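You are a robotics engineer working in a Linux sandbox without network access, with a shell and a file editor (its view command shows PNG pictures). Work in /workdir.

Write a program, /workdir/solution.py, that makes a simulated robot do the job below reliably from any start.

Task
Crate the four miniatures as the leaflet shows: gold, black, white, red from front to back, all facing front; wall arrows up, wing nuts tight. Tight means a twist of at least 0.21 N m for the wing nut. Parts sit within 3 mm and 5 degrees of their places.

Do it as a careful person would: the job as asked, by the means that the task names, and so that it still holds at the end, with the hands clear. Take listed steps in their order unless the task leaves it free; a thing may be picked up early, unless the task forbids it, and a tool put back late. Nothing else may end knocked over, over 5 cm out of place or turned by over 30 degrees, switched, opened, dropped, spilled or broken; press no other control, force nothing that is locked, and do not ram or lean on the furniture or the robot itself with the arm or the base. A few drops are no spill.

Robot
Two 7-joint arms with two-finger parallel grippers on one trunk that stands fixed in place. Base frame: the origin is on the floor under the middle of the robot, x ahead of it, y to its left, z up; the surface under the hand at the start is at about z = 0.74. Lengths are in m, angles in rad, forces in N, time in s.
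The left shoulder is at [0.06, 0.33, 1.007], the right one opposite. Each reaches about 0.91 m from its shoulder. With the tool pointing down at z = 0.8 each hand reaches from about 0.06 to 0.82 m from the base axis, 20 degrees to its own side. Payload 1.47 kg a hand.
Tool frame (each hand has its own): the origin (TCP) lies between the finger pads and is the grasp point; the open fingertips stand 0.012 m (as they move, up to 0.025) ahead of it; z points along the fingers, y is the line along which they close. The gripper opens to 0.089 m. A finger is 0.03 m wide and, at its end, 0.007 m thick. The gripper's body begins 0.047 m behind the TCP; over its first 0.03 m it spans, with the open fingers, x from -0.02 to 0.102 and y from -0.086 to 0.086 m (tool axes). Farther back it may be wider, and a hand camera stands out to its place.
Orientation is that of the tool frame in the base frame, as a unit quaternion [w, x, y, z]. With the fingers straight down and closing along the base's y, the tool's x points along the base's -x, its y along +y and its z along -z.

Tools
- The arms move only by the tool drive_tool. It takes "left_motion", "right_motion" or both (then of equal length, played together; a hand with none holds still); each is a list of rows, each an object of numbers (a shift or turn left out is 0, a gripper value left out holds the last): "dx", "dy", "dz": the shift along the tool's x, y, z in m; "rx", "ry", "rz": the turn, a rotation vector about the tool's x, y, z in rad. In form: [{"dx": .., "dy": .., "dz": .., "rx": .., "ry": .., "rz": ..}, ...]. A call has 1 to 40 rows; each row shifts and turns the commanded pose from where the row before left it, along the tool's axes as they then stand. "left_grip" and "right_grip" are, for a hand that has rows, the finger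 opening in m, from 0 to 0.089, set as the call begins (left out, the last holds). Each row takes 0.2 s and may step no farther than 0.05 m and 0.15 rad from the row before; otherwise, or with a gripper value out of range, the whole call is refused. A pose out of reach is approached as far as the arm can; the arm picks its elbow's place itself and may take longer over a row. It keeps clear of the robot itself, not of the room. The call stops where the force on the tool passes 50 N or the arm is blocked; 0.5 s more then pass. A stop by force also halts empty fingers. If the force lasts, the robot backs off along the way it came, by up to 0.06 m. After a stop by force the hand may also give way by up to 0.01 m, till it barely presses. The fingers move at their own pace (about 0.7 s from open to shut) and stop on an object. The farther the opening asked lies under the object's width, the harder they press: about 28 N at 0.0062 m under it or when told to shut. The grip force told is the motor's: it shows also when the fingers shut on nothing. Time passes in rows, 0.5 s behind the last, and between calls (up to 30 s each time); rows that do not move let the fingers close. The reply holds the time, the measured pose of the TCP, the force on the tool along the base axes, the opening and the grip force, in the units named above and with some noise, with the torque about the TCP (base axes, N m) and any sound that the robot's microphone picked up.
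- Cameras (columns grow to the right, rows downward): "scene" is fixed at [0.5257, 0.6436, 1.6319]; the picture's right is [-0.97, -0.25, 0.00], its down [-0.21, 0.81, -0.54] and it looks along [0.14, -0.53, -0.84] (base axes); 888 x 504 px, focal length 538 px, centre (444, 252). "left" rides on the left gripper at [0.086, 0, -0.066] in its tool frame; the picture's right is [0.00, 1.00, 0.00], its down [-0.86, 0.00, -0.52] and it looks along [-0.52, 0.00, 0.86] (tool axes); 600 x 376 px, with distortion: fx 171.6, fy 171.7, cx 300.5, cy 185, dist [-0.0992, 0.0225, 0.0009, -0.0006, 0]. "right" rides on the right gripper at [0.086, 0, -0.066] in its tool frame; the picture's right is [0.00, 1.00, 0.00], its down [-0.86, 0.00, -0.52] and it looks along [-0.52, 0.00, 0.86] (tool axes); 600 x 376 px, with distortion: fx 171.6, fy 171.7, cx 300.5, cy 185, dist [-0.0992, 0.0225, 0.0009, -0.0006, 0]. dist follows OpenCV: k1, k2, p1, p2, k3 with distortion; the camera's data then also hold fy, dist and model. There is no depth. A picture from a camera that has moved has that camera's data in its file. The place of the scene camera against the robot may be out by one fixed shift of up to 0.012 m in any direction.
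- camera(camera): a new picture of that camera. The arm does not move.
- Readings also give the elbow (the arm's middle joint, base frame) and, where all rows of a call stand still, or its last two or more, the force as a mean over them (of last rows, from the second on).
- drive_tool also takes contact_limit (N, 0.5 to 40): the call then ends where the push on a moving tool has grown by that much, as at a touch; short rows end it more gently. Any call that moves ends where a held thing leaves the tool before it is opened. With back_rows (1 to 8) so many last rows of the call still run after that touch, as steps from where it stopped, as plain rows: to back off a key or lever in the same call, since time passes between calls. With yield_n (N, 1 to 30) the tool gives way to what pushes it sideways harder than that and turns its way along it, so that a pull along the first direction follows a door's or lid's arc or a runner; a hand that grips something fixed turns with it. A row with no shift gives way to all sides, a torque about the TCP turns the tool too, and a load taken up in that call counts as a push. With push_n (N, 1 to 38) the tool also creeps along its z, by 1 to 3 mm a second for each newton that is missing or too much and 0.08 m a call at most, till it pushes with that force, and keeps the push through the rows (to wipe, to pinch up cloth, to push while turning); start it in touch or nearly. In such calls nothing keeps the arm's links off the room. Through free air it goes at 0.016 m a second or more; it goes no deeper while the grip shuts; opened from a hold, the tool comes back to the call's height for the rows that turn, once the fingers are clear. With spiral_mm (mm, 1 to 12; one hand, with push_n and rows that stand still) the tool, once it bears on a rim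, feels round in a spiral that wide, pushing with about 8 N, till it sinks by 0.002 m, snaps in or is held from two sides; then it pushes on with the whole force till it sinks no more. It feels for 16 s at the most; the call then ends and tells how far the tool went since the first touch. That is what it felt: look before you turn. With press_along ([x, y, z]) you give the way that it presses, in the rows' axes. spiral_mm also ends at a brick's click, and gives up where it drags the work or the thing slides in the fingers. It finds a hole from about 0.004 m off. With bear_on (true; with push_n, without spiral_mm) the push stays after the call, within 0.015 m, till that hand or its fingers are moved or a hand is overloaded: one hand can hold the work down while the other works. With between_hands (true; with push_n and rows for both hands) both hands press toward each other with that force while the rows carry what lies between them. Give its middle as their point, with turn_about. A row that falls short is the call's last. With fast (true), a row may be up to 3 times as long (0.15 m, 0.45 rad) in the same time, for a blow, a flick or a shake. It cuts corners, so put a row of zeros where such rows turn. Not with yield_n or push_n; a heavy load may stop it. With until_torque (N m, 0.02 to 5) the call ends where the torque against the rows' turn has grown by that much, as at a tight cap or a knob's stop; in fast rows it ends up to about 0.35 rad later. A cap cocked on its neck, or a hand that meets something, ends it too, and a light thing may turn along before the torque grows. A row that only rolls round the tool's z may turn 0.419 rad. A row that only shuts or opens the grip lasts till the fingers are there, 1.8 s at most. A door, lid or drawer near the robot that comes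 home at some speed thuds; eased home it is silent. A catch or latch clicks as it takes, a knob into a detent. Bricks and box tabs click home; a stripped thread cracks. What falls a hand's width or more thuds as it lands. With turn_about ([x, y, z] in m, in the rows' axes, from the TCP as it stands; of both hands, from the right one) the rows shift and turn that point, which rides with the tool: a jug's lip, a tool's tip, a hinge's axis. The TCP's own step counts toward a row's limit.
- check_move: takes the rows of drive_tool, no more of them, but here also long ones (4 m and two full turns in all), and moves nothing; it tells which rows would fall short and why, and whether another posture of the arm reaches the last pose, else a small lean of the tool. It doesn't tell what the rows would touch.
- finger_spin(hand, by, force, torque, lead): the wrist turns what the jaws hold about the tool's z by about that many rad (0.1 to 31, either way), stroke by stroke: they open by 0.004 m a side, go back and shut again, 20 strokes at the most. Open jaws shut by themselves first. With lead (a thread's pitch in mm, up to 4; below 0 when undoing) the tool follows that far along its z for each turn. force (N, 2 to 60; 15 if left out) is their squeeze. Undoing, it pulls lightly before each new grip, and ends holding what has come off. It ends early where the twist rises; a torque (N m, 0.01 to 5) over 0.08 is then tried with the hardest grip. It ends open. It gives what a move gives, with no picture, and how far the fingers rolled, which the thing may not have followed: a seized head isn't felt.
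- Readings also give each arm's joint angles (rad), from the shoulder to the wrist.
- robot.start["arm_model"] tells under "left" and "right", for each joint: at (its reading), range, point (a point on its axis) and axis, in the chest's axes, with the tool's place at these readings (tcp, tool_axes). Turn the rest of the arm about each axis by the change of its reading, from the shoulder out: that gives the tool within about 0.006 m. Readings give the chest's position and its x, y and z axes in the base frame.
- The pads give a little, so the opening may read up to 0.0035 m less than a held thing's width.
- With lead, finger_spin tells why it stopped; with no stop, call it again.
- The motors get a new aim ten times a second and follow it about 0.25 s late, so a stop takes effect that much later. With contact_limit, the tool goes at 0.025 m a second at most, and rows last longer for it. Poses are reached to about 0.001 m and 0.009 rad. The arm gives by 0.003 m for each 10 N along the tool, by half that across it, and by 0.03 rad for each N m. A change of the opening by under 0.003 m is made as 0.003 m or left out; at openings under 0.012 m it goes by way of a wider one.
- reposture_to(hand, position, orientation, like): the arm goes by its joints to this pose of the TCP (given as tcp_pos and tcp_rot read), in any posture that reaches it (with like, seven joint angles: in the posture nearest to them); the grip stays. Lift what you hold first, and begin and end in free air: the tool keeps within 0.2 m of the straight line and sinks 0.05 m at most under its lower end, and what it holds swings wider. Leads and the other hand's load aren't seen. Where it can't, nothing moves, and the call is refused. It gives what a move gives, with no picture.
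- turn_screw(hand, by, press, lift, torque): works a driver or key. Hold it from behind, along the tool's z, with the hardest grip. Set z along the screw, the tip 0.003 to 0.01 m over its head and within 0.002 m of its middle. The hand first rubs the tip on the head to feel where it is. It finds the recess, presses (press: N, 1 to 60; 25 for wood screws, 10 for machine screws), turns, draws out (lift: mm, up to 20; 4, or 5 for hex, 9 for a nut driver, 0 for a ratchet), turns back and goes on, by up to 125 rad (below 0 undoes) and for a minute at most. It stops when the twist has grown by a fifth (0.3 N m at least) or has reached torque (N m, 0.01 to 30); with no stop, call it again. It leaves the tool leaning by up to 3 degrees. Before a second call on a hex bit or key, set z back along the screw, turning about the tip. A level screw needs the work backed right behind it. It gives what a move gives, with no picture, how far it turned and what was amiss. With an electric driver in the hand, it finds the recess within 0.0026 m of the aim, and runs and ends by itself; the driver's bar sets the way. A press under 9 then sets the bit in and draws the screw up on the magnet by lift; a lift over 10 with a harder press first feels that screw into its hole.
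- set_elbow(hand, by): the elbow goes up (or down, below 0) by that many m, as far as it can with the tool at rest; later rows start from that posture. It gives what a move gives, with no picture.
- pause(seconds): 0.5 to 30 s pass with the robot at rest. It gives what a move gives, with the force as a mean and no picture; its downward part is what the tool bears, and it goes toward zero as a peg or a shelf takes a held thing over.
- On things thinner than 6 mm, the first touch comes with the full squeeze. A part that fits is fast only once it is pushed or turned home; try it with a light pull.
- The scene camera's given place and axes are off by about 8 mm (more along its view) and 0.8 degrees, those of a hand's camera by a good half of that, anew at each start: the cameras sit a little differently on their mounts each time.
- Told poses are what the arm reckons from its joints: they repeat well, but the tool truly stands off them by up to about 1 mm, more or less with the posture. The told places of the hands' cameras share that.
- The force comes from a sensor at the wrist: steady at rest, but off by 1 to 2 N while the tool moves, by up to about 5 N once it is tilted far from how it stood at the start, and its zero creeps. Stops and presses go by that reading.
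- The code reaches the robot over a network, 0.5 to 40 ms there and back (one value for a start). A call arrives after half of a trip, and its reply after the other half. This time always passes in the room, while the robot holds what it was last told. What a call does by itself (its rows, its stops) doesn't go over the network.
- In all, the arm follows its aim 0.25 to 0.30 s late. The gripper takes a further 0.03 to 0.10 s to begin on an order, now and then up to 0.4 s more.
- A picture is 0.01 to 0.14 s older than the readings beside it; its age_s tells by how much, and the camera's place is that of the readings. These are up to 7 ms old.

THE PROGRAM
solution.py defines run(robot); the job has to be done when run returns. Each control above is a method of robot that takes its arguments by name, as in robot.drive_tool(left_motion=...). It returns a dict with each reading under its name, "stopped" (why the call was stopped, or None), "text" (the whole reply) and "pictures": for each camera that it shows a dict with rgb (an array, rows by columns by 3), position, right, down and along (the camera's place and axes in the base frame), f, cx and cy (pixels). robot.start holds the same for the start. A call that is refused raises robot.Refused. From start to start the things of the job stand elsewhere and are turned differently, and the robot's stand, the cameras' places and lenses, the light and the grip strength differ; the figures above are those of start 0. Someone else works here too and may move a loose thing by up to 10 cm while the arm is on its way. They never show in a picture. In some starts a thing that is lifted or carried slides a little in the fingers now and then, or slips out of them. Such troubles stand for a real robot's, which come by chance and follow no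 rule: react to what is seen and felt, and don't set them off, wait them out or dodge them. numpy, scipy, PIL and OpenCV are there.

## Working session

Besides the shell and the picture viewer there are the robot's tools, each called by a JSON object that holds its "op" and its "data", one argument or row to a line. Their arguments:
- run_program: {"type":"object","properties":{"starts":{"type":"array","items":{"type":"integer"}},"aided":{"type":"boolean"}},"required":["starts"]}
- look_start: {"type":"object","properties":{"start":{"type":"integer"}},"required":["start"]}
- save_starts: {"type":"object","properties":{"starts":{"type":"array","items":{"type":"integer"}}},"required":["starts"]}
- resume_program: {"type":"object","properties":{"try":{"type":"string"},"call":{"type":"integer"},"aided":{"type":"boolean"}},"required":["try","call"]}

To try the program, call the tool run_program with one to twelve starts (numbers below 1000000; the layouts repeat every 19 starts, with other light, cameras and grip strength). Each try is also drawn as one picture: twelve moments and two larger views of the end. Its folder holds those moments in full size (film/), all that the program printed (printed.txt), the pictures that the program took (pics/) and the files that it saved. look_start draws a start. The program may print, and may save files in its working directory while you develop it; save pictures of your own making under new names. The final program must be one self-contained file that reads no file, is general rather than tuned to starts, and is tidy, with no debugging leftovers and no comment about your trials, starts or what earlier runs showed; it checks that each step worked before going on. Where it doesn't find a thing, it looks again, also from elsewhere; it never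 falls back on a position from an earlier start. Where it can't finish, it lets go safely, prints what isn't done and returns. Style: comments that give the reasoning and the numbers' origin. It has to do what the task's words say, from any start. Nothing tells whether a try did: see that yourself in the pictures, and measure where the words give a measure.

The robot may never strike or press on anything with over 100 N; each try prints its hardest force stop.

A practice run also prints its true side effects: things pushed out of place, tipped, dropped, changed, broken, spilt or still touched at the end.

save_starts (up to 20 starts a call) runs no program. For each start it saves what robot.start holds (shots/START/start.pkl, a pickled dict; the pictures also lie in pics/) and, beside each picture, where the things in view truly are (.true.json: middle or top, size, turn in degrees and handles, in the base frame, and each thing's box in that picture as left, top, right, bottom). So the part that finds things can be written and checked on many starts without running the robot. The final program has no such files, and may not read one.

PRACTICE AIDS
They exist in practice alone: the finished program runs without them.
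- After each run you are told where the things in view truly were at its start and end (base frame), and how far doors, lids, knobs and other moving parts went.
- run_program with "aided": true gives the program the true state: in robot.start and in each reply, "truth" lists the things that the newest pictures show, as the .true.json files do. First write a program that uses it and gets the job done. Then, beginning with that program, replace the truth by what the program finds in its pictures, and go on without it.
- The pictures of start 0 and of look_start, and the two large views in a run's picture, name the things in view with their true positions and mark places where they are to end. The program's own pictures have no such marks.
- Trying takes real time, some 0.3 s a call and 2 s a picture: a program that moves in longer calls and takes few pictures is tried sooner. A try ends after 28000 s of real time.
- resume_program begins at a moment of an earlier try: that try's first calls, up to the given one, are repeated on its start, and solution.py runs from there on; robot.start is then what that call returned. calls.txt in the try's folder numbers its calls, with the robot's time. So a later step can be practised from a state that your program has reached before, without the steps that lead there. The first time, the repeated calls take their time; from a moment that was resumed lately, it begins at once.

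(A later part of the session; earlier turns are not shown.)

View /workdir/v/a.png

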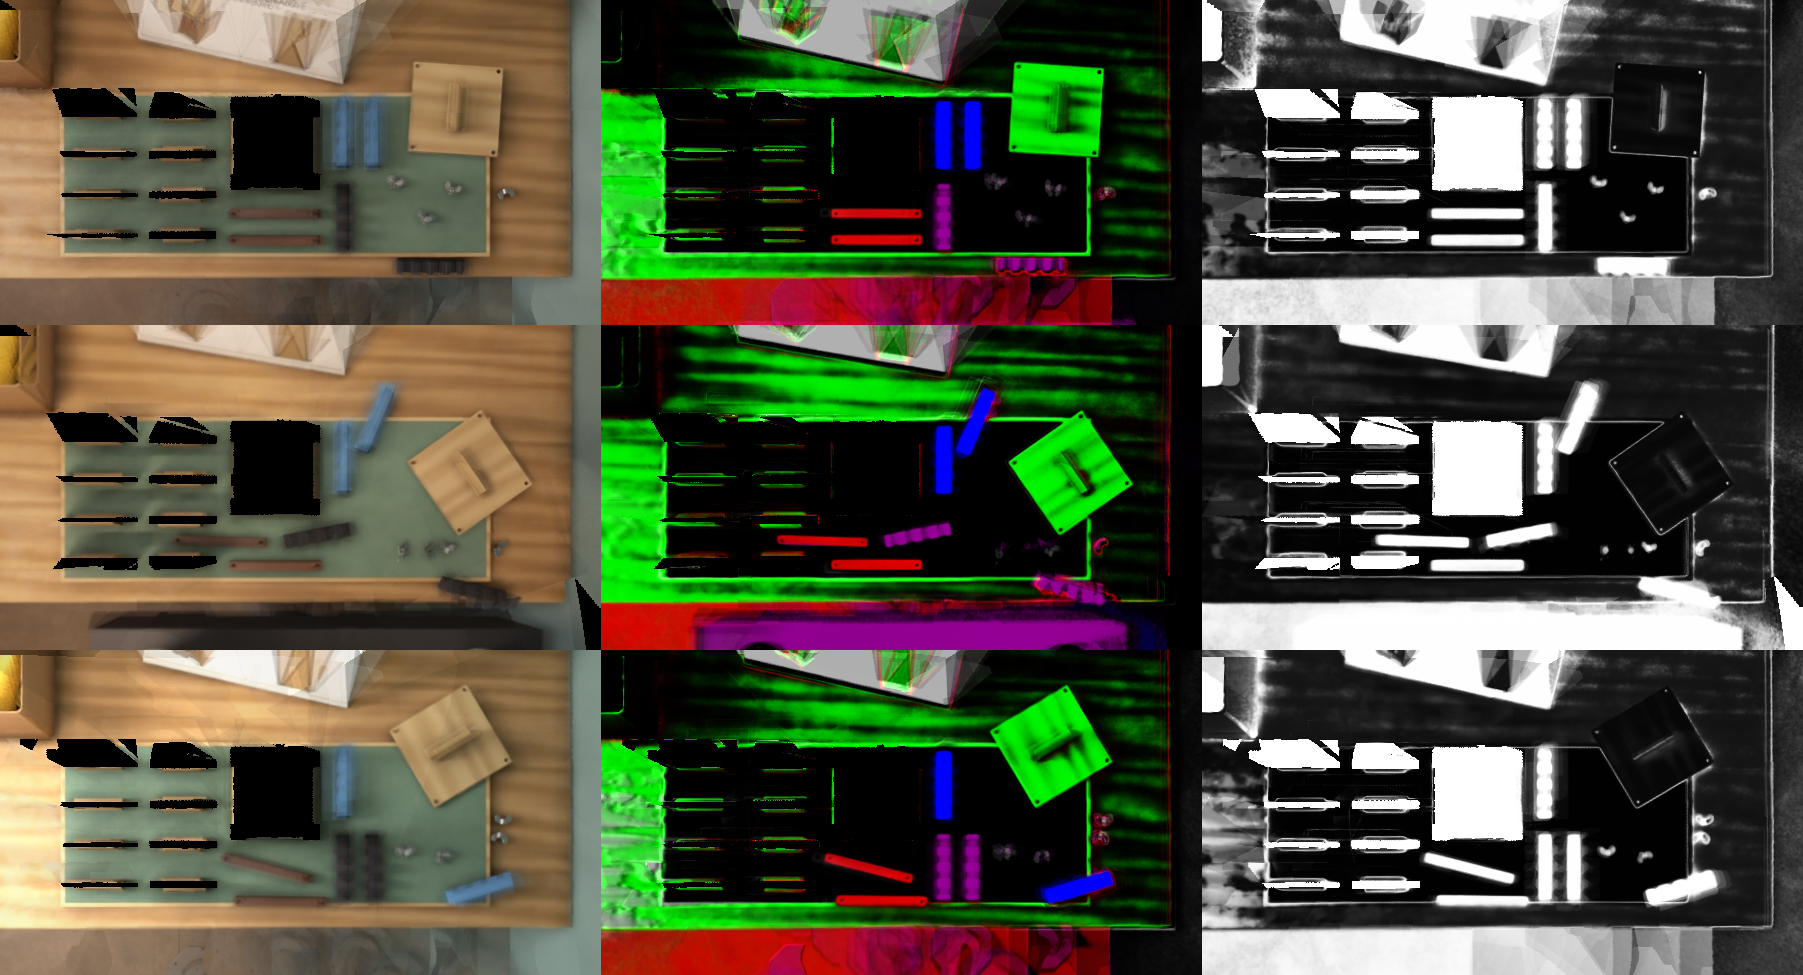

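```bash
cd /workdir && ls && wc -l src/* && cat build.sh && cat src/10_geometry.py src/20_shapes.py
```

```text
__pycache__
ba.py
build.sh
cal.pkl
dev.py
geo.py
kin.py
met.py
pics
runs
shots
solution.py
src
start0
t1.py
t2.py
t3.py
t4.py
t5.py
t6.py
t7.py
t8.py
t9.py
util.py
v
   80 src/10_geometry.py
  233 src/20_shapes.py
  188 src/30_fit.py
  162 src/40_arm.py
  109 src/50_find.py
   11 src/x1.py
   12 src/x2.py
   17 src/x3.py
   19 src/x4.py
   20 src/x5.py
   19 src/x6.py
   20 src/x7.py
   31 src/x8.py
   79 src/x_base.py
 1000 total
#!/bin/bash
# ./build.sh [extra dev file]: concatenates the final sources (plus a dev file) into solution.py
cd /workdir; cat src/[1-9][0-9]_*.py $1 > solution.py
"""Crates four framed miniatures as the leaflet shows.

Leaflet order: black combs, miniatures, blue combs, walls, lid, battens, wing nuts.

Every part has a small solid model.  The hand cameras are calibrated against the
crate and their own fingers, and a part's pose comes from fitting its model's edges
to the pictures: where it lies, how it sits in the fingers, and where it ended up.
The crate stands loose and slides under about 2 N, so it is measured anew before
each placement and parts are lowered by feel.

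Lengths are in m; sizes of parts are written in mm and were measured from rectified
close-ups.  A pose is a 4x4 matrix.
"""
import functools
import itertools

import cv2
import numpy as np
from scipy.spatial import ConvexHull
from scipy.spatial.transform import Rotation

MM = 0.001
DEG = np.pi / 180


# ------------------------------------------------------------------ poses

def shift(x=0.0, y=0.0, z=0.0):
    pose = np.eye(4)
    pose[:3, 3] = x, y, z
    return pose


def turn(x=0.0, y=0.0, z=0.0):
    """The pose that turns by this rotation vector."""
    pose = np.eye(4)
    pose[:3, :3] = cv2.Rodrigues(np.array([x, y, z], float))[0]
    return pose


def nudge(six):
    """Three shifts and a rotation vector as a pose."""
    return shift(*six[:3]) @ turn(*six[3:])


def as_six(pose):
    return np.r_[pose[:3, 3], Rotation.from_matrix(pose[:3, :3]).as_rotvec()]


def inverse(pose):
    back = np.eye(4)
    back[:3, :3] = pose[:3, :3].T
    back[:3, 3] = -pose[:3, 3] @ pose[:3, :3]
    return back


def apply(pose, points):
    return np.asarray(points, float) @ pose[:3, :3].T + pose[:3, 3]


def flat(x, y, z, yaw):
    return shift(x, y, z) @ turn(z=yaw)


def yaw_of(pose):
    return np.arctan2(pose[1, 0], pose[0, 0])


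def wrap(angle):
    return (angle + np.pi) % (2 * np.pi) - np.pi


def gap(a, b):
    """Distance and angle between two poses."""
    six = as_six(inverse(a) @ b)
    return np.linalg.norm(six[:3]), np.linalg.norm(six[3:])


def unit(vectors):
    return vectors / np.maximum(np.linalg.norm(vectors, axis=-1, keepdims=True), 1e-12)


# ------------------------------------------------------------------ solid models

class Solid:
    """A convex body: its face planes and its edges with the two faces that meet there."""

    def __init__(self, corners_mm, smooth=False, drawn=True):
        self.corners = np.array(corners_mm, float) * MM
        hull = ConvexHull(self.corners)
        self.planes = np.unique(hull.equations.round(7), axis=0)
        self.edges, self.drawn = [], drawn
        for face, others in enumerate(hull.neighbors):
            for k, other in enumerate(others):
                n1, n2 = hull.equations[face, :3], hull.equations[other, :3]
                if other > face and n1 @ n2 < 0.999:
                    a, b = self.corners[np.delete(hull.simplices[face], k)]
                    # A facet's edge on a round surface shows only as its outline.
                    self.edges.append((a, b, n1, n2, smooth and n1 @ n2 > 0.8))
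        # Points along all edges, for finding collisions.
        self.skin = np.vstack([np.linspace(a, b, 2 + int(min(np.linalg.norm(b - a) / (5 * MM), 60)))
                               for a, b, *_ in self.edges[::3 if smooth else 1]])


def box(xs, ys, zs, **options):
    return Solid(list(itertools.product(xs, ys, zs)), **options)


def slab(outline_xz, ys, **options):
    return Solid([(x, y, z) for x, z in outline_xz for y in ys], **options)


def rod(x, y, radius, zs):
    angles = np.arange(20) * np.pi / 10
    return Solid([(x + radius * np.cos(a), y + radius * np.sin(a), z) for a in angles for z in zs],
                 smooth=True)


def ring(x, y, z, radius, up=1):
    """The rim of a hole in a level face, as edges."""
    rim = [np.array([x + radius * np.cos(a), y + radius * np.sin(a), z]) * MM
           for a in np.arange(13) * np.pi / 6]
    normal = np.array([0.0, 0.0, up])
    return [(a, b, normal, normal, False) for a, b in zip(rim, rim[1:])]


def line(a, b, normal):
    """A border between two colours on a flat face, as an edge."""
    normal = np.array(normal, float)
    return [(np.array(a) * MM, np.array(b) * MM, normal, normal, False)]


class Shape:
    """Solids and marks, with points sampled along all edges that can show."""

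    def __init__(self, solids, marks=(), spacing=3.0):
        self.solids = solids
        most = max(len(s.planes) for s in solids)
        self.planes = np.array([np.pad(s.planes, ((0, most - len(s.planes)), (0, 0)), "edge")
                                for s in solids])
        self.low = np.array([s.corners.min(0) for s in solids])
        self.high = np.array([s.corners.max(0) for s in solids])
        self.corners = np.vstack([s.corners for s in solids])
        self.skin = np.vstack([s.skin for s in solids])
        self.bounds = np.array([self.low.min(0), self.high.max(0)])
        edges, rows = [e for s in solids if s.drawn for e in s.edges] + list(marks), []
        for number, (a, b, n1, n2, outline) in enumerate(edges):
            count = int(np.ceil(np.linalg.norm(b - a) / (spacing * MM)))
            rows += [np.r_[a + (b - a) * (i + 0.5) / count, unit(b - a), n1, n2, outline, number]
                     for i in range(count)]
        rows = np.array(rows).reshape(-1, 14)
        # Where solids join, an edge is left only if they don't continue each other's faces:
        # of the three free quadrants round it, none or two are filled.
        points, n1, n2 = rows[:, :3], rows[:, 6:9], rows[:, 9:12]
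        out, side = unit(n1 + n2) * 0.2 * MM, unit(n1 - n2) * 0.2 * MM
        filled = [self.clearance(points + d, MM) < 0 for d in (side - 0.3 * out, -side - 0.3 * out, out)]
        rows = rows[(np.sum(filled, axis=0) % 2 == 0) | (np.abs(n1 - n2).sum(1) == 0)]
        self.points, self.along, self.n1, self.n2 = (rows[:, k:k + 3] for k in (0, 3, 6, 9))
        self.outline_only, self.edge = rows[:, 12] > 0, rows[:, 13].astype(int)

    def clearance(self, points, far=0.1):
        """At least how far each point lies outside (below 0: inside), up to far."""
        found = np.full(len(points), far)
        near = np.nonzero(np.maximum(self.bounds[0] - points, points - self.bounds[1]).max(1) < far)[0]
        apart = np.maximum(self.low - points[near, None], points[near, None] - self.high)
        point, solid = np.nonzero(apart.max(2) < far)
        planes = self.planes[solid]
        over = (np.einsum("npk,nk->np", planes[..., :3], points[near[point]]) + planes[..., 3]).max(1, initial=-1)
        boxed = np.linalg.norm(apart[point, solid].clip(0), axis=1)
        np.minimum.at(found, near[point], np.where(boxed > 0, np.maximum(over, boxed), over))
        return found

    def hides(self, eye, points, margin=-0.1 * MM):
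        """Which of the points are hidden from the eye (both in the shape's own frame)."""
        rays = points - eye
        rays[np.abs(rays) < 1e-9] = 1e-9
        near = (self.low - abs(margin) - eye)[None] / rays[:, None]
        far = (self.high + abs(margin) - eye)[None] / rays[:, None]
        point, solid = np.nonzero(np.minimum(near, far).max(2).clip(0) < np.maximum(near, far).min(2).clip(None, 1))
        planes = self.planes[solid]
        start = planes[..., :3] @ eye + planes[..., 3] - margin
        slope = np.einsum("npk,nk->np", planes[..., :3], rays[point])
        cross = -start / np.where(np.abs(slope) < 1e-12, 1e-12, slope)
        enter = np.where(slope <= -1e-12, cross, 0).max(1, initial=0)
        leave = np.where(slope > -1e-12, cross, 1).min(1, initial=1)
        hidden = np.zeros(len(points), bool)
        hidden[point[enter < leave]] = True
        return hidden


SIDES = (-1, 1)
CORNERS = list(itertools.product(SIDES, SIDES))

# Heights over the crate's feet, and places from its middle (mm); x runs front to back.
FLOOR, POST_TOP, STUD_TOP = 22.0, 134.0, 163.5
CHANNEL, GROOVE, STUD = 40.0, 76.5, 80.5
SLOTS = (-48.0, -16.0, 16.0, 48.0)
COMB_BACK, FRAME_HEIGHT, LID_THICK, BATTEN_THICK = 10.0, 90.0, 5.0, 12.0
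NUT_BODY = 8.0


def crate_shape():
    solids = [box((-88, 88), (-88, 88), (12, FLOOR))]
    posts = (FLOOR, POST_TOP)
    for sx, sy in CORNERS:
        solids += [box((58 * sx, 88 * sx), (58 * sy, 88 * sy), (0, 12)),
                   box((73.6 * sx, 88 * sx), (73.6 * sy, 88 * sy), posts),
                   box((68 * sx, 73.6 * sx), (79.6 * sy, 88 * sy), posts),
                   box((79.6 * sx, 88 * sx), (68 * sy, 73.6 * sy), posts),
                   box((68 * sx, 73.4 * sx), (68 * sy, 73.4 * sy), posts),
                   rod(STUD * sx, STUD * sy, 3, (POST_TOP, STUD_TOP - 0.5)),
                   box((-60, 60), (CHANNEL * sy + 14.4 * sx, CHANNEL * sy + 19.4 * sx), (FLOOR, FLOOR + 5)),
                   box((67.5 * sx, 72.5 * sx), (CHANNEL * sy - 13, CHANNEL * sy + 13), (FLOOR, FLOOR + 5))]
    return Shape(solids)


def comb_shape(height, teeth_up):
    """A back with five teeth whose tips are chamfered by 2 mm toward the slots."""
    def level(z):
        return z if teeth_up else height - z

    solids = [box((-66, 66), (-13, 13), (level(0), level(COMB_BACK)))]
    for middle in (-64, -32, 0, 32, 64):
        outline = [(np.clip(middle + side * half, -66, 66), level(z)) for side in SIDES
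                   for half, z in ((9, COMB_BACK), (9, height - 3), (7, height))]
        solids.append(slab(outline, (-13, 13)))
    return Shape(solids)


def frame_shape():
    """The picture faces -y.  On that side the moulding is rounded off; the back has a brown panel."""
    panel = [(-53, 6.6, 14), (53, 6.6, 14), (53, 6.6, 76), (-53, 6.6, 76)]
    return Shape([box((-66, 66), (-5.6, 6.6), (0, FRAME_HEIGHT)), box((-62, 62), (-6.5, -5.6), (4, 86), drawn=False)],
                 [e for k in range(4) for e in line(panel[k - 1], panel[k], (0, 1, 0))])


def lid_shape():
    holes = [e for sx, sy in CORNERS for e in ring(STUD * sx, STUD * sy, LID_THICK, 4)]
    return Shape([box((-89, 89), (-89, 89), (0, LID_THICK)), box((-44, 44), (-9, 9), (LID_THICK, 28))], holes)


def batten_shape():
    holes = [e for side in SIDES for e in ring(STUD * side, 0, BATTEN_THICK, 3.8)]
    return Shape([box((-90, 90), (-9, 9), (0, BATTEN_THICK))], holes)


def nut_shape():
    wing = [(5.5, 1), (14.5, 7), (16, 16), (14.5, 18), (10, 18), (5, 8)]
    wings = [slab([(x * side, z) for x, z in wing], (-1.25, 1.25)) for side in SIDES]
    return Shape([rod(0, 0, 6.5, (0, NUT_BODY))] + wings, ring(0, 0, NUT_BODY, 3.2) + ring(0, 0, 0, 3.2, -1),
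                 spacing=1.5)


# The board's frame lies in the middle of its green mat; the racks are pairs of cleats on it.
MAT, BOARD_RIM, BOARD_THICK = (156.7, 422.0), 8.0, 9.0
RACK_X, FRAME_RACK_Y, WALL_RACK_Y = (-120.0, -40.0, 40.0, 120.0), 185.0, 350.0


def board_shape():
    x1, y1 = np.add(MAT, BOARD_RIM)
    solids = [box((-x1, x1), (-y1, y1), (-BOARD_THICK, 0), drawn=False)]
    for x, side in itertools.product(RACK_X, SIDES):
        solids += [box((x + 7 * side, x + 15 * side), (FRAME_RACK_Y - 40, FRAME_RACK_Y + 40), (0, 13)),
                   box((x + 3 * side, x + 11 * side), (WALL_RACK_Y - 45, WALL_RACK_Y + 45), (0, 19))]
    mat = [(MAT[0] * sx, MAT[1] * sy, 0) for sx, sy in ((-1, -1), (1, -1), (1, 1), (-1, 1))]
    return Shape(solids, [e for k in range(4) for e in line(mat[k - 1], mat[k], (0, 0, 1))], spacing=5.0)


# Each part's frame: origin under its middle, x along its length, y across the grip, z up.
SHAPES = {
    "board": board_shape(),
    "crate": crate_shape(),
    "black comb": comb_shape(26, True),
    "blue comb": comb_shape(24, False),
    "miniature": frame_shape(),
    "wall": Shape([box((-73, 73), (-2.5, 2.5), (0, 112))]),
    "lid": lid_shape(),
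    "batten": batten_shape(),
    "nut": nut_shape(),
}


def tip_reach(opening):
    """How far the fingertips stand ahead of the TCP: they swing on 55 mm links,
    which gives the stated 12 mm when open and 25 mm when nearly shut."""
    return np.sqrt(0.055 ** 2 - (opening / 2 - 0.009) ** 2) - 0.030


@functools.lru_cache(maxsize=None)
def gripper_at(half, tip, camera):
    solids = [Solid([(x * sx, y * sy, z) for sx, sy in CORNERS
                     for x, y, z in ((24, 52, -45), (40, 52, -160))], drawn=False)]
    if camera:      # with its stalk, and the block on the other side
        solids += [slab(((75, -72), (96, -60), (108, -81), (87, -94)), (-13, 13), drawn=False),
                   slab(((30, -125), (30, -108), (75, -76), (80, -88)), (-5, 5), drawn=False),
                   box((-56, -25), (-22, 22), (-120, -78), drawn=False)]
    for side in SIDES:
        def out(*ys):
            return [side * (half + y) for y in ys]

        knuckle = (list(itertools.product((-16, 16), out(1, 16), (tip - 38, tip - 58)))
                   + list(itertools.product((-9, 9), out(max(42, 54 - half)), (tip - 64, tip - 84)))
                   + list(itertools.product((-16, 16), (side * 15, side * 35), (-50,))))
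        solids += [box((-15, 15), out(0, 7), (tip - 38, tip)),
                   box((-12, 12), out(7, 13), (tip - 38, tip - 12), drawn=False),
                   Solid(knuckle, drawn=False)]
    return Shape(solids, spacing=2.0)


def gripper_shape(opening, camera=True):
    """The gripper in the tool's frame; only the pads' edges are sharp enough to fit."""
    opening = round(max(opening, 0.0) * 4000) / 4000
    return gripper_at(opening / 2 / MM, tip_reach(opening) / MM, camera)
```

```bash
cd /workdir && cat src/30_fit.py src/40_arm.py
```

```text
# ------------------------------------------------------------------ fitting models to pictures

class Thing:
    """Something with a pose: a part in the base frame, or fixed to the tool of the hand
    that holds it.  A camera's mount is a thing without a shape."""

    def __init__(self, kind, pose, shape=None):
        self.kind, self.pose, self.hand = kind, pose, None
        self.shape = shape or SHAPES.get(kind)
        self.colour = None
        self.placed = False

    @property
    def middle(self):
        return apply(self.pose, self.shape.bounds.mean(0))


class View:
    """A hand camera's picture, with the tool's pose and the gripper as it then stood."""

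    def __init__(self, picture, hand, mount, tool, opening):
        self.rgb = picture["rgb"].astype(np.float32)
        self.hand, self.mount, self.tool, self.likely = hand, mount, tool, None
        self.focal = np.array([picture["f"], picture.get("fy", picture["f"])])
        # The told centre counts from the picture's corner, array indices from a pixel's middle.
        self.centre = np.array([picture["cx"], picture["cy"]]) - 0.5
        self.lens = np.array(picture.get("dist", np.zeros(5)), float)
        # Without the camera's own housing, which would hide everything.
        self.gripper = Thing("gripper", np.eye(4), gripper_shape(opening, camera=False))
        self.gripper.hand = hand

    @property
    def camera(self):
        return self.tool @ self.mount.pose

    def to_camera(self, thing, pose=None):
        pose = thing.pose if pose is None else pose
        return inverse(self.mount.pose if thing.hand == self.hand else self.camera) @ pose

    def project(self, points):
        """Pixels of points in the camera's frame; those beside or behind it fall far outside."""
        depth = np.maximum(points[..., 2], 1e-4)
        x, y = (np.clip(points[..., k] / depth, -5, 5) for k in (0, 1))
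        k1, k2, p1, p2, k3 = self.lens
        r2 = x * x + y * y
        radial = 1 + r2 * (k1 + r2 * (k2 + r2 * k3))
        bent = np.stack([x * radial + 2 * p1 * x * y + p2 * (r2 + 2 * x * x),
                         y * radial + p1 * (r2 + 2 * y * y) + 2 * p2 * x * y], -1)
        return bent * self.focal + self.centre

    def pixels(self, points):
        """Pixels of points in the base frame."""
        return self.project(apply(inverse(self.camera), points))

    def inside(self, pixels, border=4):
        return ((pixels >= border) & (pixels < np.array(self.rgb.shape[1::-1]) - border)).all(-1)

    def colours(self, pixels, image=None):
        image = self.rgb if image is None else image
        grid = pixels.astype(np.float32).reshape(len(pixels), -1, 2)
        found = cv2.remap(image, grid, None, cv2.INTER_LINEAR, borderMode=cv2.BORDER_REPLICATE)
        return found.reshape(pixels.shape[:-1] + image.shape[2:])

    def hidden(self, points, things, but=None):
        """Which points (camera frame) lie behind the gripper or one of the things."""
        hidden = np.zeros(len(points), bool)
        for thing in [self.gripper] + [t for t in things if t.hand in (None, self.hand)]:
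            back = inverse(self.to_camera(thing))
            # The gripper's model is rough, so it hides a little more than its size.
            margin = 1.5 * MM if thing is self.gripper and thing is not but else -0.1 * MM
            hidden |= thing.shape.hides(back[:3, 3], apply(back, points), margin)
        return hidden

    def outline(self, thing, pose=None, grow=0):
        """A mask of the pixels that a thing covers."""
        mask, seen = np.zeros(self.rgb.shape[:2], np.uint8), self.to_camera(thing, pose)
        for solid in thing.shape.solids:
            points = apply(seen, solid.skin)
            points = points[np.hypot(points[:, 0], points[:, 1]) < 3 * points[:, 2]]
            if len(points) > 2:
                hull = cv2.convexHull(np.int32(self.project(points) * 16))
                cv2.fillConvexPoly(mask, hull, 1, shift=4)
        return cv2.dilate(mask, np.ones((2 * grow + 1,) * 2, np.uint8)) > 0

    def edge_points(self, thing, things):
        """The numbers of the thing's edge points that this picture shows."""
        shape, seen = thing.shape, self.to_camera(thing)
        sight = unit(inverse(seen)[:3, 3] - shape.points)
        f1, f2 = (sight * shape.n1).sum(1), (sight * shape.n2).sum(1)
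        points = apply(seen, shape.points)
        shown = np.where(shape.outline_only, f1 * f2 < 0, np.maximum(f1, f2) > 0.05)
        shown &= self.inside(self.project(points)) & (np.abs((sight * shape.along).sum(1)) < 0.995)
        chosen = np.nonzero(shown)[0]
        others = [t for t in things if t is not thing] + [thing] * (thing is not self.gripper)
        return chosen[~self.hidden(points[chosen], others, but=thing)]


class Edges:
    """One thing's edge points in one picture, each with the colour steps found across it."""

    STEP = 0.5      # px between the samples of a profile
    CHOICES = 4     # steps kept for each point

    def __init__(self, view, thing, things, reach):
        self.view, self.thing = view, thing
        shape, seen = thing.shape, view.to_camera(thing)
        chosen = view.edge_points(thing, things)
        here = view.project(apply(seen, shape.points[chosen]))
        ahead = view.project(apply(seen, shape.points[chosen] + 0.1 * MM * shape.along[chosen]))
        self.chosen, self.points, self.start = chosen, shape.points[chosen], here
        tangent = unit(ahead - here)
        self.normal = tangent[:, ::-1] * (1, -1)
        self.offsets = self.strength = np.zeros((0, self.CHOICES))
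        if len(chosen):
            self.search(tangent, reach)

    def search(self, tangent, reach):
        across = np.arange(-reach - 1.5, reach + 1.6, self.STEP)
        grid = (self.start[:, None, None] + across[None, :, None, None] * self.normal[:, None, None]
                + np.array([-1.2, 0, 1.2])[None, None, :, None] * tangent[:, None, None])
        profile = self.view.colours(grid).mean(2)
        # The step over 2 px, as a share of the brightness there: shade then counts like light.
        rise = np.linalg.norm(profile[:, 4:] - profile[:, :-4], axis=2)
        rise += np.linalg.norm(profile[:, 3:-1] - profile[:, 1:-3], axis=2)
        left, mid, right = rise[:, :-2], rise[:, 1:-1], rise[:, 2:]
        share = np.where((mid > left) & (mid >= right), mid, 0) / (profile[:, 3:-3].sum(2) + 90)
        best = np.argsort(-share, axis=1)[:, :self.CHOICES]
        left, mid, right, share = (np.take_along_axis(a, best, 1) for a in (left, mid, right, share))
        peak = 0.5 * (left - right) / np.minimum(left - 2 * mid + right, -1e-6)
        self.offsets = across[3:-3][best] + self.STEP * peak.clip(-0.5, 0.5)
        # Grain and wood figure give shares of about 0.02, true edges 0.05 to 0.5.
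        self.strength = share ** 2 / (share ** 2 + 0.05 ** 2)

    def misfit(self, width):
        """Each point's distance (px) from its likeliest step, that step's weight, and
        how the distance changes as the point moves in the camera's frame."""
        points = apply(self.view.to_camera(self.thing), self.points)
        moved = self.view.project(points[:, None] + np.r_[np.zeros((1, 3)), 1e-5 * np.eye(3)])
        across = ((moved - self.start[:, None]) * self.normal[:, None]).sum(2)
        errors = across[:, :1] - self.offsets
        weights = self.strength / (1 + (errors / width) ** 2) ** 2
        best = weights.argmax(1)[:, None]
        return (np.take_along_axis(errors, best, 1)[:, 0], np.take_along_axis(weights, best, 1)[:, 0],
                (across[:, 1:] - across[:, :1]) / 1e-5, points)


def fit(views, targets, free, things, reaches=(6, 3, 2)):
    """Moves the free things until the targets' edges lie on the pictures' colour steps.

    free maps each thing that may move to how far it is expected to (three shifts and three
    turns in its own frame; 0 holds one still).  things may hide edges.  reaches are the
    search widths (px) of the rounds.  Returns for each target the share of its shown edge
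    points that found a step, and their number."""
    order = list(free)
    slack = np.concatenate([np.array(free[t], float) for t in order]) if order else np.zeros(0)
    loose = slack > 0
    first = [t.pose for t in order]
    for reach in reaches:
        groups = [Edges(view, target, things, reach) for view in views for target in targets
                  if target.kind != "gripper" or target is view.gripper]
        groups = [g for g in groups if len(g.points)]
        for width in np.geomspace(reach, max(reach / 3, 0.8), 5 if order else 0):
            normal = np.diag(1 / slack[loose] ** 2)
            drift = np.concatenate([as_six(inverse(a) @ t.pose) for a, t in zip(first, order)])
            pull = drift[loose] / slack[loose] ** 2
            for group in groups:
                errors, weights, slope, points = group.misfit(width)
                rates = np.zeros((len(errors), len(slack)))
                for k, thing in enumerate(order):
                    if thing is group.thing:
                        own = slope @ group.view.to_camera(thing)[:3, :3]
                        rates[:, 6 * k:6 * k + 6] = np.c_[own, np.cross(group.points, own)]
                    elif thing is group.view.mount:
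                        rates[:, 6 * k:6 * k + 6] = -np.c_[slope, np.cross(points, slope)]
                rates = rates[:, loose]
                normal += rates.T @ (rates * weights[:, None]) / width ** 2
                pull += rates.T @ (errors * weights) / width ** 2
            step = np.zeros(len(slack))
            step[loose] = -np.linalg.solve(normal, pull)
            for k, thing in enumerate(order):
                thing.pose = thing.pose @ nudge(step[6 * k:6 * k + 6])
    support = []
    for target in targets:
        weights = np.concatenate([g.misfit(1.5)[1] for g in groups if g.thing is target] + [[]])
        support.append((weights.sum() / max(len(weights), 1), len(weights)))
    return support


# ------------------------------------------------------------------ the arms

# The hand camera's place on the tool as the robot tells it; calibration corrects it.
TOLD_MOUNT = shift(0.0864, 0, -0.066) @ turn(-0.426, -0.4256, 1.528)
OPEN = 0.089
ROW_KEYS = ("dx", "dy", "dz", "rx", "ry", "rz")


def pointing_down(point, yaw, lean=0.0):
    """A tool pose with the camera on the side that yaw names; lean lifts that side."""
    return flat(*point, yaw) @ turn(x=np.pi) @ turn(y=lean)


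def between(a, b, share):
    """The pose that far along the straight way from a to b."""
    pose = a @ turn(*share * as_six(inverse(a) @ b)[3:])
    pose[:3, 3] = a[:3, 3] + share * (b[:3, 3] - a[:3, 3])
    return pose


class Linkage:
    """An arm's joints, from the robot's own arm model."""

    MOVING = [0, 1, 3, 4, 5, 6]     # the third joint stays at 0, which keeps the elbow upright

    def __init__(self, start, hand):
        model, chest = start["arm_model"][hand], np.array(start["chest axes"]).T
        self.at, self.range = np.array(model["at"]), np.array(model["range"])
        self.points = np.array(model["point"]) @ chest.T + start["chest position"]
        self.axes = unit(np.array(model["axis"]) @ chest.T)
        self.tool = np.eye(4)
        self.tool[:3, :3] = Rotation.from_matrix(chest @ np.array(model["tool_axes"]).T).as_matrix()
        self.tool[:3, 3] = chest @ model["tcp"] + start["chest position"]
        self.shoulder = self.points[1]
        self.wrist_up = -np.sign(self.axes[6] @ self.tool[:3, 2])

    def forward(self, angles):
        """The tool's pose, and each joint's place and axis."""
        turned, moved = np.eye(3), np.zeros(3)
        points, axes = np.empty((7, 3)), np.empty((7, 3))
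        for k, change in enumerate(angles - self.at):
            points[k], axes[k] = turned @ self.points[k] + moved, turned @ self.axes[k]
            turned = turned @ cv2.Rodrigues(self.axes[k] * change)[0]
            moved = points[k] - turned @ self.points[k]
        pose = np.eye(4)
        pose[:3, :3], pose[:3, 3] = turned @ self.tool[:3, :3], turned @ self.tool[:3, 3] + moved
        return pose, points, axes

    def bulges(self, angles):
        """Balls (middle, radius) that cover the links; the elbow's motor stands out by 0.125 m."""
        _, points, axes = self.forward(angles)
        balls = [np.r_[points[joint] + share * (points[joint + 1] - points[joint]) + side * aside * axes[axis], radius]
                 for joint, share, axis, aside, radius in ((1, 0.0, 1, 0.03, 0.07), (1, 0.6, 1, 0.02, 0.06),
                                                           (3, 0.0, 3, 0.065, 0.06), (3, 0.35, 3, 0.05, 0.05),
                                                           (3, 0.7, 3, 0.01, 0.05), (5, 0.0, 5, 0.03, 0.052),
                                                           (5, 1.0, 5, 0.0, 0.045))
                 for side in SIDES]
        return np.array(balls + [np.r_[points[6] + up * axes[6] * self.wrist_up, 0.048] for up in (0.05, 0.1)])

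    def solve(self, pose, near=None):
        """The elbow-up joint angles for a pose, or None where it lies beyond safe reach."""
        if near is None:
            x, y, _ = pose[:3, 3] - 0.2 * pose[:3, 2] - self.shoulder
            bearing, sense = np.arctan2(y, x), np.sign(self.axes[0, 2])
            roll = wrap(bearing - np.arctan2(pose[0, 1], -pose[1, 1]))
            angles = np.array([sense * bearing, 0.2, 0, 1.7, 0, 1.2, sense * roll])
        else:
            angles = near * [1, 1, 0, 1, 1, 1, 1]
        for _ in range(25):
            tool, points, axes = self.forward(angles)
            error = np.r_[pose[:3, 3] - tool[:3, 3], cv2.Rodrigues(pose[:3, :3] @ tool[:3, :3].T)[0].ravel()]
            if np.abs(error).max() < 2e-4:
                angles[6] = wrap(angles[6]) if near is None else angles[6]
                inside = (angles > self.range[:, 0] + 0.08) & (angles < self.range[:, 1] - 0.08)
                # The elbow is straight at 0.4 rad and the wrist at 0; keep clear of both.
                return angles if inside.all() and angles[3] > 0.65 and angles[5] > 0.15 else None
            rates = np.c_[np.cross(axes, tool[:3, 3] - points), axes][self.MOVING].T
            step = rates.T @ np.linalg.solve(rates @ rates.T + 1e-5 * np.eye(6), error)
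            angles[self.MOVING] += step * min(1, 0.4 / np.abs(step).max())
        return None


class Arm:
    """One arm with its gripper and camera."""

    def __init__(self, robot, hand):
        self.robot, self.hand, self.reply = robot, hand, robot.start
        self.linkage = Linkage(robot.start, hand)
        self.mount = Thing("mount", TOLD_MOUNT)
        # The place told with a picture is the finer one; the plain readings lie up to 1 mm off it.
        self.offset = np.zeros(3)
        self.aim = self.pose
        self.held = None

    def read(self, name):
        return np.array(self.reply[f"{self.hand}_{name}"], float)

    @property
    def pose(self):
        pose = shift(*self.read("tcp_pos") + self.offset)
        pose[:3, :3] = Rotation.from_quat(np.roll(self.read("tcp_rot"), -1)).as_matrix()
        return pose

    @property
    def angles(self):
        return self.read("joint angles")

    @property
    def opening(self):
        return float(self.read("grip_width"))

    def drive(self, poses, opening=None, **options):
        """Leads the tool through the poses, one a row.  True if nothing stopped it."""
        for first in range(0, len(poses), 40):
            piece = poses[first:first + 40]
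            rows = [dict(zip(ROW_KEYS, as_six(inverse(a) @ b).tolist()))
                    for a, b in zip([self.aim] + piece, piece)]
            if opening is not None:
                options[f"{self.hand}_grip"] = float(np.clip(opening, 0, OPEN))
            self.reply = self.robot.drive_tool(**{f"{self.hand}_motion": rows}, **options)
            # Rows count from the last commanded pose, but after a stop from where the tool is.
            distance, angle = gap(piece[-1], self.pose)
            astray = self.reply["stopped"] or distance > 6 * MM or angle > 3 * DEG
            self.aim = self.pose if astray else piece[-1]
            if astray:
                return False
        return True

    def move(self, goal, step=0.03, **options):
        """A straight move that ends with two still rows, which give a steady force reading."""
        distance, angle = gap(self.aim, goal)
        count = int(max(distance / step, angle / 0.12)) + 1
        return self.drive([between(self.aim, goal, (k + 1) / count) for k in range(count)] + [goal] * 2, **options)

    def swing(self, angles):
        """Goes to a posture by its joints.  Rows would let the elbow wander toward the room's wall."""
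        goal = self.linkage.forward(angles)[0]
        quaternion = np.roll(Rotation.from_matrix(goal[:3, :3]).as_quat(), 1)
        try:
            self.reply = self.robot.reposture_to(hand=self.hand, position=(goal[:3, 3] - self.offset).tolist(),
                                                 orientation=quaternion.tolist(), like=angles.tolist())
        except self.robot.Refused as why:
            print("refused", why)
            return False
        arrived = not self.reply["stopped"] and gap(goal, self.pose)[0] < 6 * MM
        self.aim = goal if arrived else self.pose
        return arrived

    def grip(self, opening):
        self.drive([self.aim], opening)

    def look(self):
        picture = self.robot.camera(camera=self.hand)["pictures"][self.hand]
        camera = shift(*picture["position"])
        axes = np.array([picture[k] for k in ("right", "down", "along")]).T
        camera[:3, :3] = Rotation.from_matrix(axes).as_matrix()
        tool = camera @ inverse(TOLD_MOUNT)
        change = tool[:3, 3] - self.pose[:3, 3]
        self.offset, self.aim = self.offset + change, shift(*change) @ self.aim
        return View(picture, self.hand, self.mount, tool, self.opening)
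```

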